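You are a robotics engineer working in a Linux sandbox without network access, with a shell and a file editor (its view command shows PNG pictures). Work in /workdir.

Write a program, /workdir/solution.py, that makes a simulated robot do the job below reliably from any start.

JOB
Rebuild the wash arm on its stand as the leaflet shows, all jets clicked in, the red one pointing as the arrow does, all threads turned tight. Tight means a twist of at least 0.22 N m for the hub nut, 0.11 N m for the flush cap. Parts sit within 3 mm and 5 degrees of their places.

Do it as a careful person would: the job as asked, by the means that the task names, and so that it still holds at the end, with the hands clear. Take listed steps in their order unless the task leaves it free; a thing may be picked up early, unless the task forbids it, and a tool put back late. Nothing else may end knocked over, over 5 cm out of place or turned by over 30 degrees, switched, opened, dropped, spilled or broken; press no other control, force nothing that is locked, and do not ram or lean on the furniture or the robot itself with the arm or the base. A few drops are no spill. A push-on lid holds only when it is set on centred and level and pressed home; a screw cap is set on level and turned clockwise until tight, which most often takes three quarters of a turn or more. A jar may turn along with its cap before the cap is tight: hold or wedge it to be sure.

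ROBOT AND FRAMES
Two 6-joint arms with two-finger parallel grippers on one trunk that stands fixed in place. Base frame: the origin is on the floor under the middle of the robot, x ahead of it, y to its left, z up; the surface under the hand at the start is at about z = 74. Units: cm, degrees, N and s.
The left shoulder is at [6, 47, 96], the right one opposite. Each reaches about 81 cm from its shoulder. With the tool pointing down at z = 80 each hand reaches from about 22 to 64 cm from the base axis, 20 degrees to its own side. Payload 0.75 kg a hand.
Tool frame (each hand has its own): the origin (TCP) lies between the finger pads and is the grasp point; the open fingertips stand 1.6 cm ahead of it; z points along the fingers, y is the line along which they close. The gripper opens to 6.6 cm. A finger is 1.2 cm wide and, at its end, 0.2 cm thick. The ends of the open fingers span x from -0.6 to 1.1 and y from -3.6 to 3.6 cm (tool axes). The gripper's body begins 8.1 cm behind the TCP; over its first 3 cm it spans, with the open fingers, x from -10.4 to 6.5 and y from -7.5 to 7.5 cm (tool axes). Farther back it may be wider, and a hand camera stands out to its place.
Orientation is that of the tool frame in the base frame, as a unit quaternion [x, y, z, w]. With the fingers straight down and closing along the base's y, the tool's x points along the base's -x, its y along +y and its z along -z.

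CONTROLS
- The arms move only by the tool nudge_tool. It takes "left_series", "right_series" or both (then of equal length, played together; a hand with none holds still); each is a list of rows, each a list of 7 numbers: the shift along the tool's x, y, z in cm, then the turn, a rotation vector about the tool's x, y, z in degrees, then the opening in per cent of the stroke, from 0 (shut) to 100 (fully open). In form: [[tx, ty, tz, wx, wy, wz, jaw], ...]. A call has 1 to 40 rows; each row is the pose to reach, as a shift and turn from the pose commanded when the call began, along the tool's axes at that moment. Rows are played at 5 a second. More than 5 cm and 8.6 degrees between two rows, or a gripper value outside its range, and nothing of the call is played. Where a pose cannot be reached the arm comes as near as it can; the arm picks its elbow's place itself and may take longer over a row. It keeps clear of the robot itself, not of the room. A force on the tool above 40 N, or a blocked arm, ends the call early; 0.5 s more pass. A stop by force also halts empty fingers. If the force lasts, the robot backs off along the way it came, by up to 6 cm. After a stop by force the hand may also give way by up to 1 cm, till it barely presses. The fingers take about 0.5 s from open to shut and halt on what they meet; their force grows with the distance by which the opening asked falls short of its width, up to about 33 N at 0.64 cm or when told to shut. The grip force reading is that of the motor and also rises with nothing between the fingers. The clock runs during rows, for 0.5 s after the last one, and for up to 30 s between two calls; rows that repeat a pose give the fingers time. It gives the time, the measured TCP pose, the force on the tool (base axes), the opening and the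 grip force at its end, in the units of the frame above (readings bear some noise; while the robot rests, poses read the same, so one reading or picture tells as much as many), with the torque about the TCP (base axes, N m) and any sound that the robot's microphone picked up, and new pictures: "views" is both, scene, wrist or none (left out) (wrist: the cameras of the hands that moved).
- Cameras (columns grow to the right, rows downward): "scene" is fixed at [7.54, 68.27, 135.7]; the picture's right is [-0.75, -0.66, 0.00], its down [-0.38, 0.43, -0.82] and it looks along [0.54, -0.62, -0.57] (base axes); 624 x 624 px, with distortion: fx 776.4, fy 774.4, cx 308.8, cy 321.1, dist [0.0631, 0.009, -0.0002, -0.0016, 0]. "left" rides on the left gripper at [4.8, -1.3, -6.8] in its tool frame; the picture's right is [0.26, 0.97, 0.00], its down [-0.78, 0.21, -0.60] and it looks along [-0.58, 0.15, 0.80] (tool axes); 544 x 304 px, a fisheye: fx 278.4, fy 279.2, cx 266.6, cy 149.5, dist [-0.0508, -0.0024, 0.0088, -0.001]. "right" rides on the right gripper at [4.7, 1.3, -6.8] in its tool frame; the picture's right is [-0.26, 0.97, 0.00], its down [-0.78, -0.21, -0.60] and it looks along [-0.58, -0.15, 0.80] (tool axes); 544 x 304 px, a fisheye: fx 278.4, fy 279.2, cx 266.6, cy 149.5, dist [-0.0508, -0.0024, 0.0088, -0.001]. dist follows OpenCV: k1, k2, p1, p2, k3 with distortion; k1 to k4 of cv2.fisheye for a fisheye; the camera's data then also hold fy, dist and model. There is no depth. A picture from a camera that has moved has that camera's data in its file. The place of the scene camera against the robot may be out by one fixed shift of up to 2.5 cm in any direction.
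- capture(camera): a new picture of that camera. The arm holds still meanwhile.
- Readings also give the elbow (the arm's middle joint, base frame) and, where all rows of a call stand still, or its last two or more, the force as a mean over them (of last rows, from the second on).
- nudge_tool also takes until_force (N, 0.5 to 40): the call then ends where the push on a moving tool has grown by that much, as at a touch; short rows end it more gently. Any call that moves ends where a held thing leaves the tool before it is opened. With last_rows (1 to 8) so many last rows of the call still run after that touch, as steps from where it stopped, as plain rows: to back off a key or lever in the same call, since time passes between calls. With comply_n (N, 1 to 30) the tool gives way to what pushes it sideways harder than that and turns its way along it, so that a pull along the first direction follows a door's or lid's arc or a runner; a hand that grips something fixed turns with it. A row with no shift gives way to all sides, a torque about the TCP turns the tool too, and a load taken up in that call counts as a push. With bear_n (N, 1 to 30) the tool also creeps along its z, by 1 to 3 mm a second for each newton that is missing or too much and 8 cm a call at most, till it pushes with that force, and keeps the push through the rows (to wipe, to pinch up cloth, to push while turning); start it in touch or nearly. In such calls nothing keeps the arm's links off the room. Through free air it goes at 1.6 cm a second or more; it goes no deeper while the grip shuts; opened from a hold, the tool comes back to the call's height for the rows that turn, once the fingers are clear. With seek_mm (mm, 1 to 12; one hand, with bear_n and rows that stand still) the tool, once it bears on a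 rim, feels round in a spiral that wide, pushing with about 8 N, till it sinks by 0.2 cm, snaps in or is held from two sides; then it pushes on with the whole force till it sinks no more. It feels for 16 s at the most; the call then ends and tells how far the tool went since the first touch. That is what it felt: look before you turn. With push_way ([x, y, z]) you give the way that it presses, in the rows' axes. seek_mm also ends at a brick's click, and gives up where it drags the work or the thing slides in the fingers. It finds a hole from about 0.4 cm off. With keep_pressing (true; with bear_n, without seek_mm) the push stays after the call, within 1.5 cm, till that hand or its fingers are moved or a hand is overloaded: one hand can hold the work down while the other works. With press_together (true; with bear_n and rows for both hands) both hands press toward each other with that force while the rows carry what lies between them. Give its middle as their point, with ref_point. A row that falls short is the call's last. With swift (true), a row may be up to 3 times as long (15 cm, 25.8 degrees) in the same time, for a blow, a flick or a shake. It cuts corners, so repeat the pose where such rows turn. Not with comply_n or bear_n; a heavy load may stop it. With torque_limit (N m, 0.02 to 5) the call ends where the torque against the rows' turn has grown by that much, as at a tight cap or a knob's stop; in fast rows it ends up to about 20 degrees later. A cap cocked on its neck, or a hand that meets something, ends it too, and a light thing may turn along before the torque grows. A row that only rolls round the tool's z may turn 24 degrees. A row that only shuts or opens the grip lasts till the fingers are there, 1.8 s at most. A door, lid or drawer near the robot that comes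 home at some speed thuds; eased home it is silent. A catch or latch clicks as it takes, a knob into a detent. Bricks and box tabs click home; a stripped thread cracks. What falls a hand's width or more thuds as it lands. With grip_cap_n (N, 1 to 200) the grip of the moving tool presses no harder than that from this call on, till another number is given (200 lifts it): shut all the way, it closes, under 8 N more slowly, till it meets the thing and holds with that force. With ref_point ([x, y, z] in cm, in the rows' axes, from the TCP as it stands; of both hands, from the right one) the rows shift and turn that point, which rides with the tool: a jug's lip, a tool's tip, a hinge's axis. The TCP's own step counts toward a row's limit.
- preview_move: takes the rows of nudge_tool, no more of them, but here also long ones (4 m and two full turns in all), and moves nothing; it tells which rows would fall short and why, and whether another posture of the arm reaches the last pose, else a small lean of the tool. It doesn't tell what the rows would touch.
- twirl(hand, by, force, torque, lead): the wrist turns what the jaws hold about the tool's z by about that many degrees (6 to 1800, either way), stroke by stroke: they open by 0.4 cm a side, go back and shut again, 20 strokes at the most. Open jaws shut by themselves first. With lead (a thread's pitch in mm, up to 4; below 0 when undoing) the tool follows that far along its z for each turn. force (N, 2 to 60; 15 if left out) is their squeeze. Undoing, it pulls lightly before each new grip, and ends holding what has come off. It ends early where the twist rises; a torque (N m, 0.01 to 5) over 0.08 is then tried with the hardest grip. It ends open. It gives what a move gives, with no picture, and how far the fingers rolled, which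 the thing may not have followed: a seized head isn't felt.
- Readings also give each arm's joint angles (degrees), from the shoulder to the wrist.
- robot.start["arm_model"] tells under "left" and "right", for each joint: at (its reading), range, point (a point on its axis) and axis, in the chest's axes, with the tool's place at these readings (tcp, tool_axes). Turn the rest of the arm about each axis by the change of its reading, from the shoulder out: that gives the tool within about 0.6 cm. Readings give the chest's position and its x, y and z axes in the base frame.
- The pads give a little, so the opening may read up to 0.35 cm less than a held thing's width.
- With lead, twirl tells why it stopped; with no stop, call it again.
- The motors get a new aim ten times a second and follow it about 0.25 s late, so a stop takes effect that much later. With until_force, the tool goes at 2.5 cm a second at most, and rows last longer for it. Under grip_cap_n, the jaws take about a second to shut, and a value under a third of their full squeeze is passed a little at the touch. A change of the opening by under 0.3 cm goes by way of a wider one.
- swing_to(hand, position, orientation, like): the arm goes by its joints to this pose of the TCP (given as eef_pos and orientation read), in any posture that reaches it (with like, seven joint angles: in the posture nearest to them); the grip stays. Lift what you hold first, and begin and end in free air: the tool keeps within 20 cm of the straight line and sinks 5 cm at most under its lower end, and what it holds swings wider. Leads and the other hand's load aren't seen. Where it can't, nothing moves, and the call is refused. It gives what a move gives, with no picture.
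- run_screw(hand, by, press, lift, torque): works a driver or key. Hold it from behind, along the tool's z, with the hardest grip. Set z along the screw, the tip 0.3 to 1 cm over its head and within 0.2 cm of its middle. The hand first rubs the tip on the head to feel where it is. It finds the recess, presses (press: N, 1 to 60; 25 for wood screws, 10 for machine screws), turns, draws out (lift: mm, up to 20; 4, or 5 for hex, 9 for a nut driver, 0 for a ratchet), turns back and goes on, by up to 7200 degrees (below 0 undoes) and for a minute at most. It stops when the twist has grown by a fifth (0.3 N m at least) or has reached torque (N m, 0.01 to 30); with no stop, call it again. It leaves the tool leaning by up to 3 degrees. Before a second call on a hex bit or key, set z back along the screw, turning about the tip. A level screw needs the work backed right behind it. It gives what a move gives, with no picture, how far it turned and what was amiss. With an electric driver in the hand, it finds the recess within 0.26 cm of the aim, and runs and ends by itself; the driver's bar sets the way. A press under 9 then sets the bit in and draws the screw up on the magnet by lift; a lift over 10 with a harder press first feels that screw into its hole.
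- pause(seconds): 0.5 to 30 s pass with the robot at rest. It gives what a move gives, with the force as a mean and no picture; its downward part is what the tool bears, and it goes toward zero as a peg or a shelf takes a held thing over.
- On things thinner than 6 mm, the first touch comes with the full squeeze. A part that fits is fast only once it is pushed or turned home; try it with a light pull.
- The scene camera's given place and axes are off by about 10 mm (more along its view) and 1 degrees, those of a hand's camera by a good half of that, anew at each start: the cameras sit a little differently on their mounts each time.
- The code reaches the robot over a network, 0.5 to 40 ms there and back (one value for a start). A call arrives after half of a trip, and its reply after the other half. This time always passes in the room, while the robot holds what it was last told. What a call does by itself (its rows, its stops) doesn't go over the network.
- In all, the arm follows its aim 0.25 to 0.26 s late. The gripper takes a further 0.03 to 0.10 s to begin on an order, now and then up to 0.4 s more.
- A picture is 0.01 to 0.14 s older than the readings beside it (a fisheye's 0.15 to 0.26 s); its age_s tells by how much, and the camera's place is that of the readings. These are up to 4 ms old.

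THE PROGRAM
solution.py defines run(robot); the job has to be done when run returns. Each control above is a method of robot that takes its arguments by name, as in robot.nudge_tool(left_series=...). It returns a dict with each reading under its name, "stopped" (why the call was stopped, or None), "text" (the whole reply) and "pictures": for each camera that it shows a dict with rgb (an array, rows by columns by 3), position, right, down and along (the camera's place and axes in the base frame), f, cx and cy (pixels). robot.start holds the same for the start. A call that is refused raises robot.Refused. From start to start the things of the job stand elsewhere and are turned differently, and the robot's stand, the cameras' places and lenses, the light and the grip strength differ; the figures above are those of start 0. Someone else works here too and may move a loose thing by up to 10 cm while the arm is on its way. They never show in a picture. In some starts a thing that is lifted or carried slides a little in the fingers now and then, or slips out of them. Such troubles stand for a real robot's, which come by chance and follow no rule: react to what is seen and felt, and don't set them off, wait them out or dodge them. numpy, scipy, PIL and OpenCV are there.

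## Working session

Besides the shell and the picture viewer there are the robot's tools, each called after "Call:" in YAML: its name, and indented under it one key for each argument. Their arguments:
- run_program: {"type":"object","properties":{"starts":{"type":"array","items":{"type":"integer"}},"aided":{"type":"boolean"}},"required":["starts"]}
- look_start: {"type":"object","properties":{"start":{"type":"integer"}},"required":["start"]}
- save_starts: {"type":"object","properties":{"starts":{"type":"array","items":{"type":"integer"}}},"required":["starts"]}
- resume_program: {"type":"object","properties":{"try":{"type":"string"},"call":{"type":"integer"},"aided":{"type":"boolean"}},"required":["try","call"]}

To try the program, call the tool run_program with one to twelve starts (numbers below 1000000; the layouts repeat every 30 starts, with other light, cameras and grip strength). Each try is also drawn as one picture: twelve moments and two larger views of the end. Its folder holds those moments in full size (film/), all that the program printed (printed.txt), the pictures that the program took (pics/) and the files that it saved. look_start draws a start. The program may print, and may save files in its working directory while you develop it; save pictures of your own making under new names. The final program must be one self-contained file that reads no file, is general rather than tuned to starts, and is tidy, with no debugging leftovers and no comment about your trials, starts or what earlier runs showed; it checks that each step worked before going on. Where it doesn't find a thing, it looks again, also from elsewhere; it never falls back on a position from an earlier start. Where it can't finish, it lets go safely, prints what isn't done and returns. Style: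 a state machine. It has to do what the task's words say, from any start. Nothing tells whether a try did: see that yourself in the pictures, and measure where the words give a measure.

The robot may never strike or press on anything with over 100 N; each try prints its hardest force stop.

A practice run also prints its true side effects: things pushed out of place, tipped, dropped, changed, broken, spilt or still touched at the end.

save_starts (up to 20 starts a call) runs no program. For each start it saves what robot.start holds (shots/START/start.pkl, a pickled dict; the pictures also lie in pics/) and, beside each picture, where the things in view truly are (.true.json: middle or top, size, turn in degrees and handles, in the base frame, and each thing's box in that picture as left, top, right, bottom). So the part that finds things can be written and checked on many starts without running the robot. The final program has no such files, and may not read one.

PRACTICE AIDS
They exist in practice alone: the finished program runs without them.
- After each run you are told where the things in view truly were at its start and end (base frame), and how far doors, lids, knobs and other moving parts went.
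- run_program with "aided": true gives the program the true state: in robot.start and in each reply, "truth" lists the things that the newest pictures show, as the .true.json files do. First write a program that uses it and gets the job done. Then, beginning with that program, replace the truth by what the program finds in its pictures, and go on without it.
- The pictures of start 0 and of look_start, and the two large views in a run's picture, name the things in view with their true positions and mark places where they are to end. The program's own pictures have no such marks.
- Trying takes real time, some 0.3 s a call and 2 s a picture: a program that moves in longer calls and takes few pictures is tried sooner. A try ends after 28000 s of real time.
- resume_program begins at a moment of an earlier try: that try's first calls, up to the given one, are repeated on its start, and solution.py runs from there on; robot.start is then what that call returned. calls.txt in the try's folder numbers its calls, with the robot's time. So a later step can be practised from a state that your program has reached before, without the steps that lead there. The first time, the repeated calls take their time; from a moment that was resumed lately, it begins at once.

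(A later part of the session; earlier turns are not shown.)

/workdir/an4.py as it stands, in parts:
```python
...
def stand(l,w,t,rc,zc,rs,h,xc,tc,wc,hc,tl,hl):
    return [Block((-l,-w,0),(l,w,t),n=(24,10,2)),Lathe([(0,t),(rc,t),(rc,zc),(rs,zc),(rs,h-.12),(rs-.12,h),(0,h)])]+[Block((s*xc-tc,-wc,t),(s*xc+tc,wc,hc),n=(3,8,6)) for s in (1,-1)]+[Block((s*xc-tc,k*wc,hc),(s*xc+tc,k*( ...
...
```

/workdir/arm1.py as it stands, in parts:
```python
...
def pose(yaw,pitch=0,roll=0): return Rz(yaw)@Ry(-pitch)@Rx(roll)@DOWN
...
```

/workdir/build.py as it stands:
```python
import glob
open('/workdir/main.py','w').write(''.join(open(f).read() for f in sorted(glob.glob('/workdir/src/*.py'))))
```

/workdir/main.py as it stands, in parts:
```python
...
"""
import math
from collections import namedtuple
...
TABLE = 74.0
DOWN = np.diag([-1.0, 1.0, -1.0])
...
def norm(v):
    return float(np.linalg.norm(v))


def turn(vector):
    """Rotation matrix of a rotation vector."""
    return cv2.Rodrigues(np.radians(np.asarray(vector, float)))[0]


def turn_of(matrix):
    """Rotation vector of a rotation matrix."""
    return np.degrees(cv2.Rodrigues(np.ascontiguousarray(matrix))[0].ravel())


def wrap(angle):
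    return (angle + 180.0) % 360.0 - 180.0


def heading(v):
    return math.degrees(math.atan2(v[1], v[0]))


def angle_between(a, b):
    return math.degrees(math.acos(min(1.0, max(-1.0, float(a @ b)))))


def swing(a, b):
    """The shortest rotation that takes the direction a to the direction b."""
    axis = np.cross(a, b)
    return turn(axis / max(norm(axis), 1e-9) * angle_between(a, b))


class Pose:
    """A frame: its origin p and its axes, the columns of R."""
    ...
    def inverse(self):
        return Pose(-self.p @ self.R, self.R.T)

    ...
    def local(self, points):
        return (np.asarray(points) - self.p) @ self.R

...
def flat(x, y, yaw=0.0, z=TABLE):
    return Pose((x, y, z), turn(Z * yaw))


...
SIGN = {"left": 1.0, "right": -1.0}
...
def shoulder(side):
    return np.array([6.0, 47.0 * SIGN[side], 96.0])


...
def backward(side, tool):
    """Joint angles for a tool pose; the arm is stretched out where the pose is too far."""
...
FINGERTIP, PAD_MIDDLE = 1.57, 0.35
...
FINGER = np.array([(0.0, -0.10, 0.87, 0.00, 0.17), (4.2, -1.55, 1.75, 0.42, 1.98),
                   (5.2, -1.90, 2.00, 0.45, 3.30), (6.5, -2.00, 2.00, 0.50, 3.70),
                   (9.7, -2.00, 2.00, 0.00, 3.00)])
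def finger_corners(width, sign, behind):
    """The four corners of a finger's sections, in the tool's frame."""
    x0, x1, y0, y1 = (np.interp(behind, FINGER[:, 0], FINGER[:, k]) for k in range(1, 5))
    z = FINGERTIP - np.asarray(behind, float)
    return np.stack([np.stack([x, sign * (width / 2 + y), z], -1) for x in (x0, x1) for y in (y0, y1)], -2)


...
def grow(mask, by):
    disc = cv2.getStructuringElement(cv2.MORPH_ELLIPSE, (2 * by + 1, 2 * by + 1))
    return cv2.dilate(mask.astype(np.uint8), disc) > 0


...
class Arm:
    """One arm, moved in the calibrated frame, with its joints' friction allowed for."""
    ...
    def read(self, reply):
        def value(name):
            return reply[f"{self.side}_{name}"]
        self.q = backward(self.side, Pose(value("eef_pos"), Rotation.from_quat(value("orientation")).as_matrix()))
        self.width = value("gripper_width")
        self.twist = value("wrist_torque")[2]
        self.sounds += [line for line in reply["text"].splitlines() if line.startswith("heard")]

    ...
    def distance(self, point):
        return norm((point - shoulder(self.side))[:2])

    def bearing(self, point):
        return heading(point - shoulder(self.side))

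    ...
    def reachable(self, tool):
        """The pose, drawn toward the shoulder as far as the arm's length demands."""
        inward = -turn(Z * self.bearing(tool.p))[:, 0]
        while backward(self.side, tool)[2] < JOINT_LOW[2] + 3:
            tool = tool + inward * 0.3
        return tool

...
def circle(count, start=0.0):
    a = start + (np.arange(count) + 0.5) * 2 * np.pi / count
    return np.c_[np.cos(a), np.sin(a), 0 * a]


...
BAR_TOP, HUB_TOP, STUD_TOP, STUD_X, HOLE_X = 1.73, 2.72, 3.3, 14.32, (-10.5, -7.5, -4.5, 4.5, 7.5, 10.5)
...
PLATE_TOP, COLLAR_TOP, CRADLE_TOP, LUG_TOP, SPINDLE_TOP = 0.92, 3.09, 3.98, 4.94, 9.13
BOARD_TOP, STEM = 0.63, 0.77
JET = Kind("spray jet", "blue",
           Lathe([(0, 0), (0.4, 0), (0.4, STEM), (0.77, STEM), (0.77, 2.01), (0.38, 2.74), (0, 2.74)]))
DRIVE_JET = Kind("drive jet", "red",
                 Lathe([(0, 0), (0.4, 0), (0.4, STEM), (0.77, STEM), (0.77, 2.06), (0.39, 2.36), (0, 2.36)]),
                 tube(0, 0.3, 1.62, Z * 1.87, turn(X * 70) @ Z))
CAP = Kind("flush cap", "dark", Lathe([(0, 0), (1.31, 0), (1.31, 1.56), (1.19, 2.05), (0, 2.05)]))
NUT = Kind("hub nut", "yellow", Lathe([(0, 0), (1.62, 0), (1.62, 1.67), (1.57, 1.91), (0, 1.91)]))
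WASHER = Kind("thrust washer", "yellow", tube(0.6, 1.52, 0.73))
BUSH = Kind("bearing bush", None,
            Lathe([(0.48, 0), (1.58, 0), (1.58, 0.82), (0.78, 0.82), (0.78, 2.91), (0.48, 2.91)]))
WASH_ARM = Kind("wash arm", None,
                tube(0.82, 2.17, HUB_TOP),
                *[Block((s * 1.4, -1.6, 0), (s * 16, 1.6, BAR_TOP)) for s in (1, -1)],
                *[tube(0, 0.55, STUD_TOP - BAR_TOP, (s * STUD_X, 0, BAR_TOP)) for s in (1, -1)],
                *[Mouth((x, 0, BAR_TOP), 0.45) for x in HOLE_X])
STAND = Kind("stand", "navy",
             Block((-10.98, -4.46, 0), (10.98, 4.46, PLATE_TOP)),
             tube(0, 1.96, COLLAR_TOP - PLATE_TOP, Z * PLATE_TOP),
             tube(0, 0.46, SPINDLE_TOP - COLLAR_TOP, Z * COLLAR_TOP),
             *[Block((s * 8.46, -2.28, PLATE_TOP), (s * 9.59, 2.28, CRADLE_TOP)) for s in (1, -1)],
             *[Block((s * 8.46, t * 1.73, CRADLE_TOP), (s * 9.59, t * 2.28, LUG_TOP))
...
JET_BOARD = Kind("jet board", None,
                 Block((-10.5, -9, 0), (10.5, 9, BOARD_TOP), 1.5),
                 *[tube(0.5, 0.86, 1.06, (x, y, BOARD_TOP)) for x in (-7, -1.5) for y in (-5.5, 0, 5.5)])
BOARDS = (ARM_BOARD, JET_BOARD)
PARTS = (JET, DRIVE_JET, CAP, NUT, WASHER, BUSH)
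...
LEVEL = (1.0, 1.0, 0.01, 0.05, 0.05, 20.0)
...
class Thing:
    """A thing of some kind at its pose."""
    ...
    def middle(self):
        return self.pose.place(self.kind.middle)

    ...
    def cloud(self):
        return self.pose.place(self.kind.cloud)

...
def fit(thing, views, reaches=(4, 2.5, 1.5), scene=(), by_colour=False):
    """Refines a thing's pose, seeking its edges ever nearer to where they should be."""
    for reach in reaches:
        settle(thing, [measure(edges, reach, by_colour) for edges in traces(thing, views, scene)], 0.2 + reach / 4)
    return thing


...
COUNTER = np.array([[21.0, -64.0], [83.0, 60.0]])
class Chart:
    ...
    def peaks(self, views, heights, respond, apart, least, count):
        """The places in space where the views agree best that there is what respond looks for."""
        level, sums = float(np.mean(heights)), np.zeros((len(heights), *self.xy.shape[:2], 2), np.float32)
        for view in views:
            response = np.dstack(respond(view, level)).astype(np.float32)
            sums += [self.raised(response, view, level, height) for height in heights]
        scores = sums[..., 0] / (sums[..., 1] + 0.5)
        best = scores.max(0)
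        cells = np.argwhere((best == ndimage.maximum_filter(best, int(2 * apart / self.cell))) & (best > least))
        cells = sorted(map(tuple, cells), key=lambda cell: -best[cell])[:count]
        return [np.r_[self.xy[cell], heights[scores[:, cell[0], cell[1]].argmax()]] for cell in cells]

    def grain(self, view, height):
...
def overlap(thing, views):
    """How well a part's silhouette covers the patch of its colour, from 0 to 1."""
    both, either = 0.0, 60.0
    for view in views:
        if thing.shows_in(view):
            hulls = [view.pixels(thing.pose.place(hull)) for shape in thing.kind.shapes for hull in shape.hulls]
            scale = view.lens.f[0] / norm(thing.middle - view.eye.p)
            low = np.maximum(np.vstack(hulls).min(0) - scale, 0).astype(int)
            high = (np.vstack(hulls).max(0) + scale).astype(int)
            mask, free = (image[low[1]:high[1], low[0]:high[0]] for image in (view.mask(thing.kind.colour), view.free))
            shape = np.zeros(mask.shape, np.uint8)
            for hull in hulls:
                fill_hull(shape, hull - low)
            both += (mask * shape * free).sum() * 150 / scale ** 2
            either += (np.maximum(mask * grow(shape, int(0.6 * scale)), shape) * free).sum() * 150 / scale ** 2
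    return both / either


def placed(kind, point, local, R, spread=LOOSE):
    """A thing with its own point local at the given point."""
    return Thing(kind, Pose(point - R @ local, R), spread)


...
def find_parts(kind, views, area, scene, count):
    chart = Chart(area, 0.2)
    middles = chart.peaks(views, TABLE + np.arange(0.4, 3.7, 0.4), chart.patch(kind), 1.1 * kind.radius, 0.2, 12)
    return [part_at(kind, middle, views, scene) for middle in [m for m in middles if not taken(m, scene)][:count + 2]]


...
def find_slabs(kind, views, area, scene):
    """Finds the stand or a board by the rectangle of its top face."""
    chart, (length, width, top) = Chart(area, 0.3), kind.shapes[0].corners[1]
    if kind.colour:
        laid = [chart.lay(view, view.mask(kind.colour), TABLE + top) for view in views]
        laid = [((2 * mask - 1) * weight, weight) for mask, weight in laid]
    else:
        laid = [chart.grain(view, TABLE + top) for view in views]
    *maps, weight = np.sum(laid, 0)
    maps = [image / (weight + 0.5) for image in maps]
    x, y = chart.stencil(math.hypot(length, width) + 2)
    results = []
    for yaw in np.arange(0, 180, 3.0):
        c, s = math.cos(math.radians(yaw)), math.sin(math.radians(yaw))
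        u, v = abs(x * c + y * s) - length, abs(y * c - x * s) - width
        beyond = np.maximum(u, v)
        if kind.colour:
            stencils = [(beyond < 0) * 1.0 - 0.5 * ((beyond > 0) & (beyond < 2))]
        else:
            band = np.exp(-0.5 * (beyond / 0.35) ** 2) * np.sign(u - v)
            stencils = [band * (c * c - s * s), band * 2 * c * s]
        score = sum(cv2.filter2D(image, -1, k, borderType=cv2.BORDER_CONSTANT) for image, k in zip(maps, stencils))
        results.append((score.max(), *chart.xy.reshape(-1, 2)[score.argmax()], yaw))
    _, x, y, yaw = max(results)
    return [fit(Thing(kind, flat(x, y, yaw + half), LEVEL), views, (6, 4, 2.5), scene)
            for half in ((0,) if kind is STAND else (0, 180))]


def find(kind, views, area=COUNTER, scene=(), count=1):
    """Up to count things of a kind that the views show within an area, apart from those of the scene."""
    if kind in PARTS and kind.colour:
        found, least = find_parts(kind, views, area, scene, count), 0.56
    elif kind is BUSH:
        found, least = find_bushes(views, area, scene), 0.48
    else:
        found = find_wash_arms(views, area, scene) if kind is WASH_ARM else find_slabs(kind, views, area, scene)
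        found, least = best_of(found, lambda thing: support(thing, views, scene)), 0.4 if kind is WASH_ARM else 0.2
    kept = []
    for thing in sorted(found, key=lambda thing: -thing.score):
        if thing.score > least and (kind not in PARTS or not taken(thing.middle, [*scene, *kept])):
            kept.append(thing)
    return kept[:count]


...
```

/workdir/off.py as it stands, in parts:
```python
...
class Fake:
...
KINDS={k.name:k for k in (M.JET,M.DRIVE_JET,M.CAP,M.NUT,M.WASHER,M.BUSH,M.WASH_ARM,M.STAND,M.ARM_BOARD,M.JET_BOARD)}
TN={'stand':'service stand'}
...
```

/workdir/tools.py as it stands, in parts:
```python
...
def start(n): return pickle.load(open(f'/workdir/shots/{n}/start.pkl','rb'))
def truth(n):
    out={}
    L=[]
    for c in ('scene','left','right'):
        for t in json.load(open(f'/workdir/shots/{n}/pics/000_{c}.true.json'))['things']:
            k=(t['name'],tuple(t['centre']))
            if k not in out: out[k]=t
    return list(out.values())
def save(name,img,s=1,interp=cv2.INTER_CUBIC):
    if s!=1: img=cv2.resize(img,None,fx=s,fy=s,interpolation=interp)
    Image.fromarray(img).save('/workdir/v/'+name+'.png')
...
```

View /workdir/v/a.png

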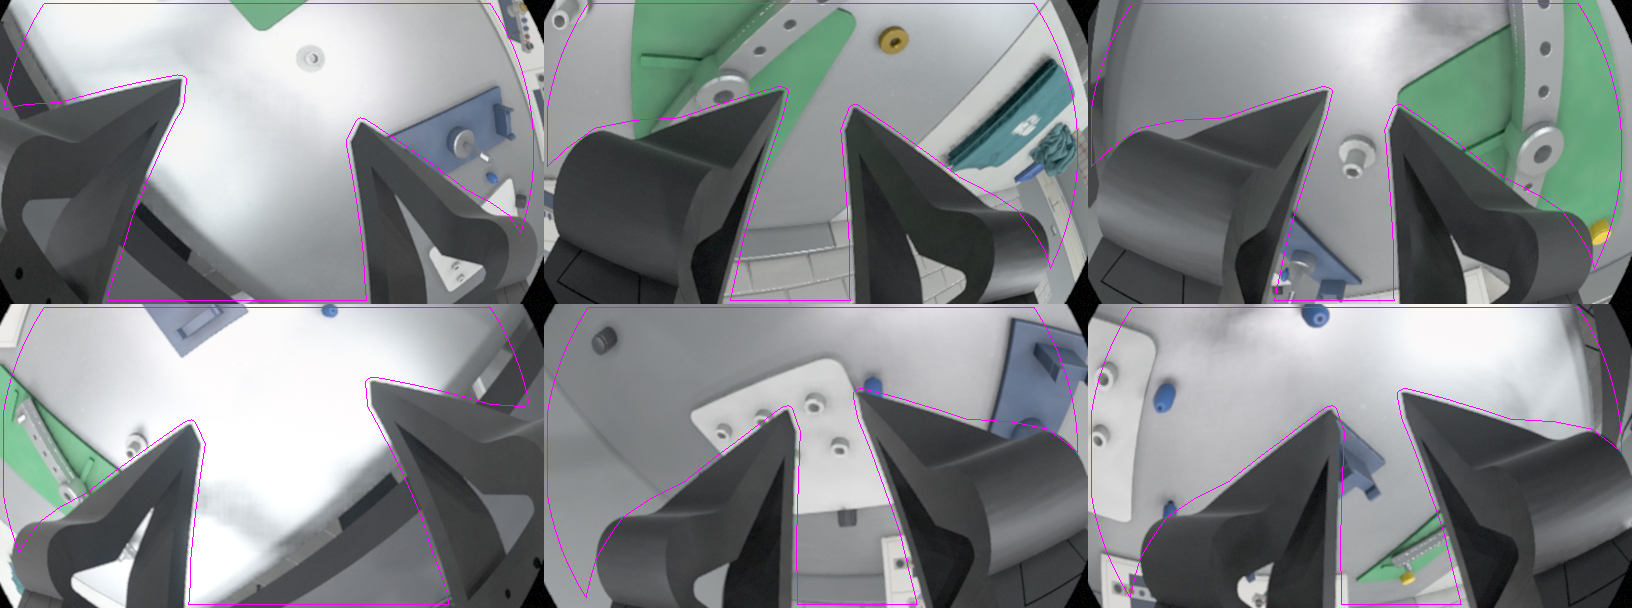

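```bash
cd /workdir && python3 - <<'EOF'
s=open('src/b_camera.py').read()
s=s.replace("(5.2, -1.90, 2.00, 0.45, 3.30), (6.5, -2.00, 2.00, 0.50, 3.70),","(5.1, -1.90, 2.10, 0.45, 3.55), (6.5, -2.00, 2.10, 0.50, 3.80),")
open('src/b_camera.py','w').write(s)
s=open('src/f_find.py').read()
s=s.replace("grow(shape, int(0.6 * scale))","grow(shape, round(0.4 * scale))")
i=s.index("    results = []\n"); j=s.index("def find(")
s=s[:i]+'''    yaws, scores = np.arange(0, 180, 3.0), []
    for c, s in zip(np.cos(np.radians(yaws)), np.sin(np.radians(yaws))):
        u, v = abs(x * c + y * s) - length, abs(y * c - x * s) - width
        beyond = np.maximum(u, v)
        if kind.colour:
            stencils = [(beyond < 0) * 1.0 - 0.5 * ((beyond > 0) & (beyond < 2))]
        else:
            band = np.exp(-0.5 * (beyond / 0.35) ** 2) * np.sign(u - v)
            stencils = [band * (c * c - s * s), band * 2 * c * s]
        scores.append(sum(cv2.filter2D(image, -1, stencil, borderType=cv2.BORDER_CONSTANT)
                          for image, stencil in zip(maps, stencils)))
    best, yaw = np.max(scores, 0), yaws[np.argmax(scores, 0)]
    return [fit(Thing(kind, flat(*chart.xy[cell], yaw[cell] + half), LEVEL), views, (6, 4, 2.5), scene)
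            for cell in chart.summits(best, 4.0, 0.0)[:1 if kind.colour else 6] for half in (0, 180)]


'''+s[j:]
s=s.replace('''        best = scores.max(0)
        cells = np.argwhere((best == ndimage.maximum_filter(best, int(2 * apart / self.cell))) & (best > least))
        cells = sorted(map(tuple, cells), key=lambda cell: -best[cell])[:count]
        return [np.r_[self.xy[cell], heights[scores[:, cell[0], cell[1]].argmax()]] for cell in cells]
''','''        height = heights[scores.argmax(0)]
        return [np.r_[self.xy[cell], height[cell]] for cell in self.summits(scores.max(0), apart, least)[:count]]

    def summits(self, score, apart, least):
        """The cells where a score is highest, best first."""
        cells = np.argwhere((score == ndimage.maximum_filter(score, int(2 * apart / self.cell))) & (score > least))
        return sorted(map(tuple, cells), key=lambda cell: -score[cell])
''')
s=s.replace("found, least = find_parts(kind, views, area, scene, count), 0.56","found, least = find_parts(kind, views, area, scene, count), 0.55")
open('src/f_find.py','w').write(s)
EOF
cat > src/g_plan.py <<'EOF'


# ---------------------------------------------------------------- planning

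# A part's place on its carrier: the height of its underside there, and where it first meets its guide.
Seat = namedtuple("Seat", "kind carrier x height entry")
SEATS = [Seat(BUSH, STAND, 0, COLLAR_TOP, SPINDLE_TOP),
         Seat(WASH_ARM, STAND, 0, CRADLE_TOP, SPINDLE_TOP),
         Seat(WASHER, STAND, 0, CRADLE_TOP + HUB_TOP, SPINDLE_TOP),
         Seat(NUT, STAND, 0, CRADLE_TOP + HUB_TOP + WASHER.height, SPINDLE_TOP),
         *[Seat(CAP, WASH_ARM, x, BAR_TOP, STUD_TOP) for x in (-STUD_X, STUD_X)],
         *[Seat(JET, WASH_ARM, x, BAR_TOP - STEM, BAR_TOP) for x in HOLE_X[:-1]],
         Seat(DRIVE_JET, WASH_ARM, HOLE_X[-1], BAR_TOP - STEM, BAR_TOP)]

# How a thing is gripped: heights on its axis, best first; how far the fingertips pass that point;
# its radius there; and how far the hand may lean from its axis while fitting it.
Grip = namedtuple("Grip", "heights beyond radius lean")
GRIPS = {JET: Grip((1.45, 1.25, 1.7), 0.3, 0.77, 15), DRIVE_JET: Grip((1.45, 1.2, 1.7), 0.3, 0.77, 15),
         CAP: Grip((1.1, 1.5), 0.5, 1.31, 0), NUT: Grip((1.0, 1.4), 0.5, 1.62, 0),
         WASHER: Grip((0.4, 0.5, 0.6), 0.2, 1.52, 20), BUSH: Grip((1.8, 2.2), 0.5, 0.78, 5),
         WASH_ARM: Grip((1.6, 2.2, 2.65), 0.6, 2.17, 35), STAND: Grip((2.3, 2.6), 0.6, 1.96, 0)}
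LEANS = np.r_[0:41:5, 42.5, 45, 50, 60, 75, 90, 105, 120, 130, 135, 137.5, 150, 165, 180]
UPRIGHT_REACH = 57.5
HOVER = 5.0

# The gripper's body and the camera's housing, as boxes in the tool's frame.
HAND_BOXES = np.array([[(-10.4, -7.5, -20.0), (6.5, 7.5, -8.1)], [(2.5, -3.8, -9.0), (6.4, 3.8, -5.5)],
                       [(2.5, -3.8, -9.0), (7.8, 3.8, -7.2)]])
HAND_CORNERS = np.array([(box[i, 0], box[j, 1], box[k, 2]) for box in HAND_BOXES for i, j, k in np.ndindex(2, 2, 2)])

# lean is the angle between the fingers and the thing's axis; held is the thing's pose in the tool's frame.
Grasp = namedtuple("Grasp", "arm tool held opening lean cost")


def lean_of(tool):
    return angle_between(tool.R[:, 2], -Z)


def way_out(tool):
    """The direction nearest to straight up that doesn't move the fingers sideways."""
    up = Z - tool.R[:, 1] * tool.R[2, 1]
    return up / norm(up)


def clearance(tool, narrow, wide, points):
    """How far the hand stays from the points and the counter while its jaws are between two openings."""
    tips = np.vstack([finger_corners(wide, sign, FINGER[:, 0]).reshape(-1, 3) for sign in (1, -1)])
    gap = min(tool.place(tips)[:, 2].min() - TABLE + 0.1, tool.place(HAND_CORNERS)[:, 2].min() - TABLE - 0.3)
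    points = tool.local(points[abs(points[:, :2] - tool.p[:2]).max(1) < 20])
    if len(points):
        x, y, behind = points[:, 0], abs(points[:, 1]), FINGERTIP - points[:, 2]
        x0, x1, y0, y1 = (np.interp(behind, FINGER[:, 0], FINGER[:, k]) for k in range(1, 5))
        fingers = np.max([x0 - x, x - x1, narrow / 2 + y0 - y, y - wide / 2 - y1, -behind], 0)
        body = min(np.maximum(low - points, points - high).max(1).min() for low, high in HAND_BOXES)
        gap = min(gap, (fingers - 0.04 * np.maximum(behind, 0)).min(), body - 0.4)
    return gap


def clearance_from_above(tool, narrow, wide, points):
    return min(clearance(tool + way_out(tool) * rise, narrow, wide, points) for rise in (0, 1, 2.5, 5))


def strain(arm, tool, rise):
    """What speaks against working at this pose and up to rise above it; infinite where the arm can't."""
    leeway = min(arm.leeway(tool), arm.leeway(tool + Z * rise) + 1.5)
    if leeway < 3:
        return math.inf
    corners = tool.place(HAND_CORNERS)
    toward_leaflet = (corners[:, 0] - 66 - 0.5 * (corners[:, 2] - TABLE)).max()
    return 0.7 * max(0.0, 10 - leeway) + 3 * max(0.0, toward_leaflet)


def crowding(gap):
    return math.inf if gap < 0.15 else 25 * max(0.0, 0.4 - gap) + 2 * max(0.0, 1.5 - gap)


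def cloud_of(things):
    return np.vstack([thing.cloud for thing in things] + [np.zeros((0, 3))])


def grasps(arm, thing, others, leans):
    """The ways in which an arm can grip a thing with the given leans, best first."""
    grip, ideas = GRIPS[thing.kind], []
    for lean in leans:
        for spin in range(0, 360, 10):
            R = thing.pose.R @ turn(Z * spin) @ turn(Y * lean) @ DOWN
            if -R[2, 2] > 0.6 and abs(R[2, 1]) < 0.55:
                for rank, height in enumerate(grip.heights):
                    tool = Pose(thing.pose.place(Z * height) - R @ [PAD_MIDDLE, 0, FINGERTIP - grip.beyond], R)
                    cost = 0.25 * lean_of(tool) + 25 * abs(R[2, 1]) + 4 * rank + strain(arm, tool, 3.5)
                    if cost == math.inf:
                        break
                    ideas.append((cost, tool, lean, height))
    points, ready = cloud_of(others), []
    own = thing.cloud[np.hypot(*thing.kind.cloud[:, :2].T) > grip.radius + 0.15]
    for cost, tool, lean, height in sorted(ideas, key=lambda idea: idea[0]):
        while ready and ready[0].cost <= cost:
            yield ready.pop(0)
        for play in (0.85, 0.45):
            opening = 2 * (grip.radius + play)
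            extra = crowding(clearance_from_above(tool, 2 * grip.radius, opening + 0.2, np.r_[points, own]))
            if extra < math.inf:
                grasp = Grasp(arm, tool, tool.inverse() @ thing.pose, opening, lean, cost + extra + 10 * (0.85 - play))
                ready = sorted(ready + [grasp], key=lambda g: g.cost)
                break
    yield from ready


def set_down(arm, kind, held, poses, others, rise, extra=lambda tool: 0.0):
    """The best tool pose that puts a held thing at one of these poses, with its cost."""
    tools = [pose @ held.inverse() for pose in poses]
    ideas = sorted([(strain(arm, tool, rise) + extra(tool), k) for k, tool in enumerate(tools)])
    best, points, width = (math.inf, None), cloud_of(others), 2 * GRIPS[kind].radius
    for cost, k in ideas:
        if cost >= best[0]:
            break
        cost += crowding(clearance_from_above(tools[k], width, width + 1.0, points))
        best = min(best, (cost, tools[k]), key=lambda option: option[0])
    return best


def seat_poses(seat, carrier, height):
    """The poses that the leaflet allows a part at this height over its seat."""
    spins = {DRIVE_JET: [0], WASH_ARM: [0, 180]}.get(seat.kind, range(0, 360, 10))
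    return [carrier @ flat(seat.x, 0, spin, height) for spin in spins]


def swept(arm, start, goal):
    """Tool poses on the shortest turn between two poses; None where the arm can't follow them."""
    rotation = turn_of(goal.R @ start.R.T)
    steps = 1 + int(max(norm(rotation) / 20, norm(goal.p - start.p) / 8))
    path = [arm.reachable(Pose(start.p + (goal.p - start.p) * t, turn(rotation * t) @ start.R))
            for t in np.arange(steps + 1) / steps]
    jumps = np.diff([backward(arm.side, tool) for tool in path], axis=0)
    return path if min(map(arm.leeway, path)) > 0 and abs(jumps).max() < 70 else None


def fitting(arm, seat, carrier, held, others, start):
    """The best tool pose in which a held part sits on its seat, with its cost."""
    rise = seat.entry - seat.height + 3.5

    def extra(tool):
        if seat.kind is WASH_ARM and swept(arm, start + Z * 10, tool + Z * 10) is None:
            return math.inf
        return 0.02 * abs(backward(arm.side, tool)[5] - backward(arm.side, start)[5])
    return set_down(arm, seat.kind, held, seat_poses(seat, carrier, seat.height), others, rise, extra)


def plan_fit(arms, thing, seat, carrier, others):
    """A grasp that takes a part straight to its seat, or None."""
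    most, best = GRIPS[thing.kind].lean, (math.inf, None)
    place = carrier.place([seat.x, 0, 0])
    for arm in arms:
        for size in LEANS[LEANS <= most]:
            if arm.distance(place) < 60 + 20 * math.sin(math.radians(size)) and size < best[0]:
                for grasp in itertools.islice(grasps(arm, thing, others, {size, -size}), 24):
                    if size + grasp.cost >= best[0]:
                        break
                    cost = size + grasp.cost + fitting(arm, seat, carrier, grasp.held, others, grasp.tool)[0]
                    best = min(best, (cost, grasp), key=lambda option: option[0])
    return best[1]


def free_spots(arms, taken_points, near):
    """Bare places on the counter that one of these arms reaches upright, best first."""
    grid = np.stack(np.meshgrid(np.arange(25, 60, 1.5), np.arange(-57, 57, 1.5)), -1).reshape(-1, 2)
    gap = cKDTree(taken_points[:, :2]).query(grid)[0]
    reach = np.min([np.linalg.norm(grid - shoulder(arm.side)[:2], axis=1) for arm in arms], 0)
    cost = -np.minimum(gap, 7) + 0.3 * np.maximum(reach - 50, 0) + 0.06 * np.linalg.norm(grid - near[:2], axis=1)
    spots = []
    for k in np.argsort(cost):
        if gap[k] > 3.5 and 32 < reach[k] < UPRIGHT_REACH and all(norm(grid[k] - spot) > 4 for spot in spots):
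            spots.append(grid[k])
    return spots


def resting(kind, held, spot, upright):
    """The poses in which a held part can be left at a spot, upright or on its side."""
    if upright:
        return [flat(*spot, yaw) for yaw in range(0, 360, 20)]
    across = np.cross(held.R[:, 2], Y)
    up = held.R.T @ (across * -np.sign(across[2] + 1e-9) / norm(across))
    R = swing(up, Z)
    base = Pose(-(R @ kind.middle) * [1, 1, 0] - Z * (kind.cloud @ R[2]).min(), R)
    return [flat(*spot, yaw) @ base for yaw in range(0, 360, 20)]


def plan_rest(arms, takers, thing, others, keep_off, upright=True):
    """A grasp and a bare spot to leave a part at, from where one of the takers can go on with it, or None."""
    spots, best = free_spots(takers, np.r_[cloud_of(others), keep_off], thing.middle), (math.inf, None)
    for arm in arms:
        for size in LEANS[LEANS <= 50] if upright else LEANS[abs(LEANS - 90) <= 50]:
            reach = 59 + 20 * abs(math.sin(math.radians(size)) if upright else math.cos(math.radians(size)))
            within_reach = [spot for spot in spots if arm.distance(np.r_[spot, 0]) < reach][:6]
            for grasp in itertools.islice(grasps(arm, thing, others, {size, -size}), 4 * bool(within_reach)):
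                for rank, spot in enumerate(within_reach):
                    cost = grasp.cost + rank + 0.3 * (size if upright else abs(size - 90))
                    if cost >= best[0]:
                        break
                    poses = resting(thing.kind, grasp.held, spot, upright)
                    if not upright:
                        poses = [pose for pose in poses
                                 if abs(wrap(heading(-pose.R[:, 2]) - takers[0].bearing(pose.p))) < 45]
                    more, tool = set_down(arm, thing.kind, grasp.held, poses, others, 3.5)
                    if cost + more < best[0]:
                        best = cost + more, (grasp, tool @ grasp.held)
    return best[1]


def footprint(pose, length, width):
    """Points that cover a rectangle on the counter."""
    x, y = np.meshgrid(*[np.linspace(-half, half, 2 + int(half)) for half in (length, width)])
    return pose.place(np.c_[x.ravel(), y.ravel(), 0 * x.ravel()])


def plan_drag(stand, seats, things, takers):
    """The shift of the stand that brings the seats within reach, and the ground that it then needs."""
    shifts = np.c_[np.stack(np.meshgrid(np.arange(-32.0, 9), np.arange(-20.0, 21)), -1).reshape(-1, 2), np.zeros(41 * 41)]
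    cost = 0.4 * np.linalg.norm(shifts, axis=1) + 3 * shifts.any(1)
    for seat in seats:
        places = stand.pose.place([seat.x, 0, 0]) + shifts
        beyond = {arm: np.linalg.norm((places - shoulder(arm.side))[:, :2], axis=1) - UPRIGHT_REACH
                  for arm in takers[None]}
        give = 18 * math.sin(math.radians(GRIPS[seat.kind].lean))
        nearest, own = np.min(list(beyond.values()), 0), beyond[takers[seat.kind]]
        handed_over = np.where(nearest > give / 2, 1000 if seat is seats[0] else 100, 1000 if seat.kind is WASH_ARM else 8)
        cost += np.where(own < give, np.maximum(own + 1.5, 0) * 0.7, handed_over + np.maximum(nearest + 1.5, 0))
    plate, bar = footprint(stand.pose, 11, 4.5), footprint(stand.pose, 16, 1.6)
    cost += 1000 * (plate[:, 0].min() + shifts[:, 0] < COUNTER[0, 0])
    fixed = cKDTree(cloud_of([thing for thing in things if thing.kind not in PARTS])[:, :2])
    middles = np.array([thing.middle[:2] for thing in things if thing.kind in PARTS]).reshape(-1, 2)
    gap_now = min(1.5, fixed.query(plate[:, :2])[0].min() - 0.2)
    best = (math.inf, None, None)
    for k in np.argsort(cost):
        if cost[k] >= best[0]:
            break
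        path = np.vstack([plate + shifts[k] * t for t in np.linspace(0, 1, 2 + int(norm(shifts[k]) / 1.5))])
        gap = fixed.query(path[:, :2], distance_upper_bound=3)[0].min()
        ground = np.r_[path if shifts[k].any() else bar[:0], bar + shifts[k]]
        total = (cost[k] + 8 * (cKDTree(ground[:, :2]).query(middles)[0] < IN_THE_WAY).sum()
                 + (2000 if gap < gap_now else 3 * max(0.0, 2.5 - gap)) * shifts[k].any())
        best = min(best, (total, shifts[k], ground), key=lambda option: option[0])
    return best
EOF
sed -i 's/^import math/import itertools\nimport math/' src/a_base.py; sed -i 's/^HOVER = 5.0/HOVER, IN_THE_WAY = 5.0, 3.0/' src/g_plan.py
python3 build.py; cat > t8.py <<'EOF'
from off import *
from main import *
import time
from tools import start
def scene(n):
    T=[]; names={v:k for k,v in TN.items()}
    for t in truth(n):
        k=KINDS.get(names.get(t['name'],t['name']))
        if k is None: continue
        c=np.array(t['centre'])
        if k in BOARDS: T.append(Thing(k,flat(*c[:2],t['yaw']+90)))
        elif k is STAND: T.append(Thing(k,flat(*c[:2],t['yaw'])))
        else: T.append(placed(k,c-Z*.05,k.middle,turn(Z*t['yaw'])))
    return T
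ims=[]
for n in range(30):
    T=scene(n); A={s:Arm(Fake(start(n)),s) for s in SIGN}; st=[t for t in T if t.kind is STAND][0]
    tk={k:A['left' if k in (BUSH,WASH_ARM,WASHER,NUT) else 'right'] for k in GRIPS}; tk[None]=list(A.values())
    t0=time.time(); c,sh,g=plan_drag(st,SEATS,[t for t in T if t is not st],tk)
    d=[(A['left'].distance(st.pose.place([x,0,0])+sh),A['right'].distance(st.pose.place([x,0,0])+sh)) for x in (-14.3,-10.5,-7.5,-4.5,0,4.5,7.5,10.5,14.3)]
    print(n,len(T),'%.0f'%c,sh[:2],'clear',sum(cKDTree(g[:,:2]).query(t.middle[:2])[0]<3 for t in T if t.kind in PARTS),'hub %.0f/%.0f'%d[4],' '.join('%.0f%s'%((r,'') if r<61.5 else (l,'L')) for l,r in d),'%.1fs'%(time.time()-t0))
    im=np.full((210,390,3),60,np.uint8); P=lambda p: tuple(np.round([195-p[1]*3,250-p[0]*3]).astype(int))
    for s in SIGN: cv2.circle(im,P(shoulder(s)),int(57.5*3),(120,120,120))
    for p in g: cv2.circle(im,P(p),1,(140,100,0),-1)
    for t in sorted(T,key=lambda t:t.kind not in BOARDS):
        for p in t.cloud[::2]: cv2.circle(im,P(p),1,{'blue':(60,120,255),'navy':(40,40,160),'green':(30,140,60),'red':(255,0,0),'yellow':(255,220,0),'dark':(0,0,0),None:(170,170,170) if t.kind is JET_BOARD else (255,255,255)}[t.kind.colour],-1)
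    cv2.putText(im,str(n),(5,200),0,.6,(255,255,255)); ims.append(im[:,30:360])
    cv2.putText(ims[-1].copy(),str(n),(5,200),0,.6,(255,255,255))
save('a',grid(ims,5))
EOF
python3 t8.py
```

```text
0 15 45 [-25.   1.] clear 3 hub 56/46 60 56 53 51 46 43 40 37 34 0.2s
1 15 20 [-20.  -8.] clear 1 hub 56/53 53 52 52 52 53 54 54 55 57 0.0s
2 15 34 [-18.   2.] clear 1 hub 57/52 38 42 45 47 52 56 59 55L 55L 0.0s
3 14 15 [-10.   2.] clear 0 hub 56/50 44 46 47 48 50 53 55 56 59 0.0s
4 15 36 [-6.  4.] clear 0 hub 49/59 57L 55L 53L 61 59 57 56 54 53 0.0s
5 14 7 [-5.  6.] clear 0 hub 56/52 57 55 54 53 52 52 51 51 51 0.0s
6 15 25 [-11.  -5.] clear 1 hub 56/50 60 57 55 53 50 48 46 45 43 0.0s
7 14 22 [-17.   4.] clear 0 hub 56/49 47L 59 56 53 49 44 41 38 35 0.0s
8 15 15 [-9.  3.] clear 0 hub 56/47 60 56 54 51 47 44 42 39 37 0.0s
9 15 8 [-10.   8.] clear 0 hub 56/54 56 55 55 54 54 54 54 54 55 0.0s
10 15 37 [-6. -5.] clear 0 hub 65/44 33 36 38 41 44 48 51 54 57 0.0s
11 15 41 [-19.   5.] clear 1 hub 59/48 57 55 53 51 48 46 45 44 42 0.0s
12 15 31 [-9. -8.] clear 0 hub 61/48 41 43 44 45 48 50 52 54 57 0.0s
13 15 48 [-25.  -5.] clear 3 hub 53/53 61 59 57 56 53 51 50 49 48 0.1s
14 15 29 [-21. -10.] clear 1 hub 56/47 60 56 54 51 47 42 40 37 34 0.0s
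15 14 38 [-22.  -8.] clear 1 hub 57/51 38 41 44 47 51 56 58 61 48L 0.0s
16 13 40 [-31.   3.] clear 2 hub 56/48 35 38 41 44 48 52 55 57 61 0.1s
17 15 21 [-20.   0.] clear 0 hub 56/49 61 58 55 53 49 46 43 41 39 0.0s
18 15 39 [-11.  -3.] clear 1 hub 60/48 57 55 53 51 48 46 44 43 41 0.0s
19 15 26 [-25.   8.] clear 0 hub 58/52 50 50 50 51 52 53 54 56 57 0.0s
20 15 41 [-7. -9.] clear 1 hub 62/47 39 41 42 44 47 50 52 54 57 0.0s
21 15 7 [-7. -2.] clear 0 hub 55/53 57 56 55 54 53 53 53 53 53 0.0s
22 15 39 [-23.   7.] clear 1 hub 56/52 39 42 45 48 52 56 59 54L 54L 0.0s
23 15 42 [ -5. -10.] clear 1 hub 63/46 57 54 52 49 46 43 41 40 38 0.0s
24 14 39 [-17.   6.] clear 0 hub 51/58 57L 55L 54L 61 58 55 53 51 49 0.0s
25 15 37 [-24.   2.] clear 2 hub 56/48 38 40 43 45 48 52 55 57 60 0.1s
26 13 6 [-6. -4.] clear 0 hub 56/54 56 55 54 54 54 54 54 55 55 0.0s
27 15 28 [-5. -2.] clear 0 hub 60/48 57 54 53 51 48 46 45 44 43 0.0s
28 14 42 [-30.   5.] clear 2 hub 53/51 39L 60 57 55 51 48 46 44 42 0.1s
29 15 37 [-22.   7.] clear 2 hub 56/51 60 58 56 54 51 48 47 45 44 0.1s
```

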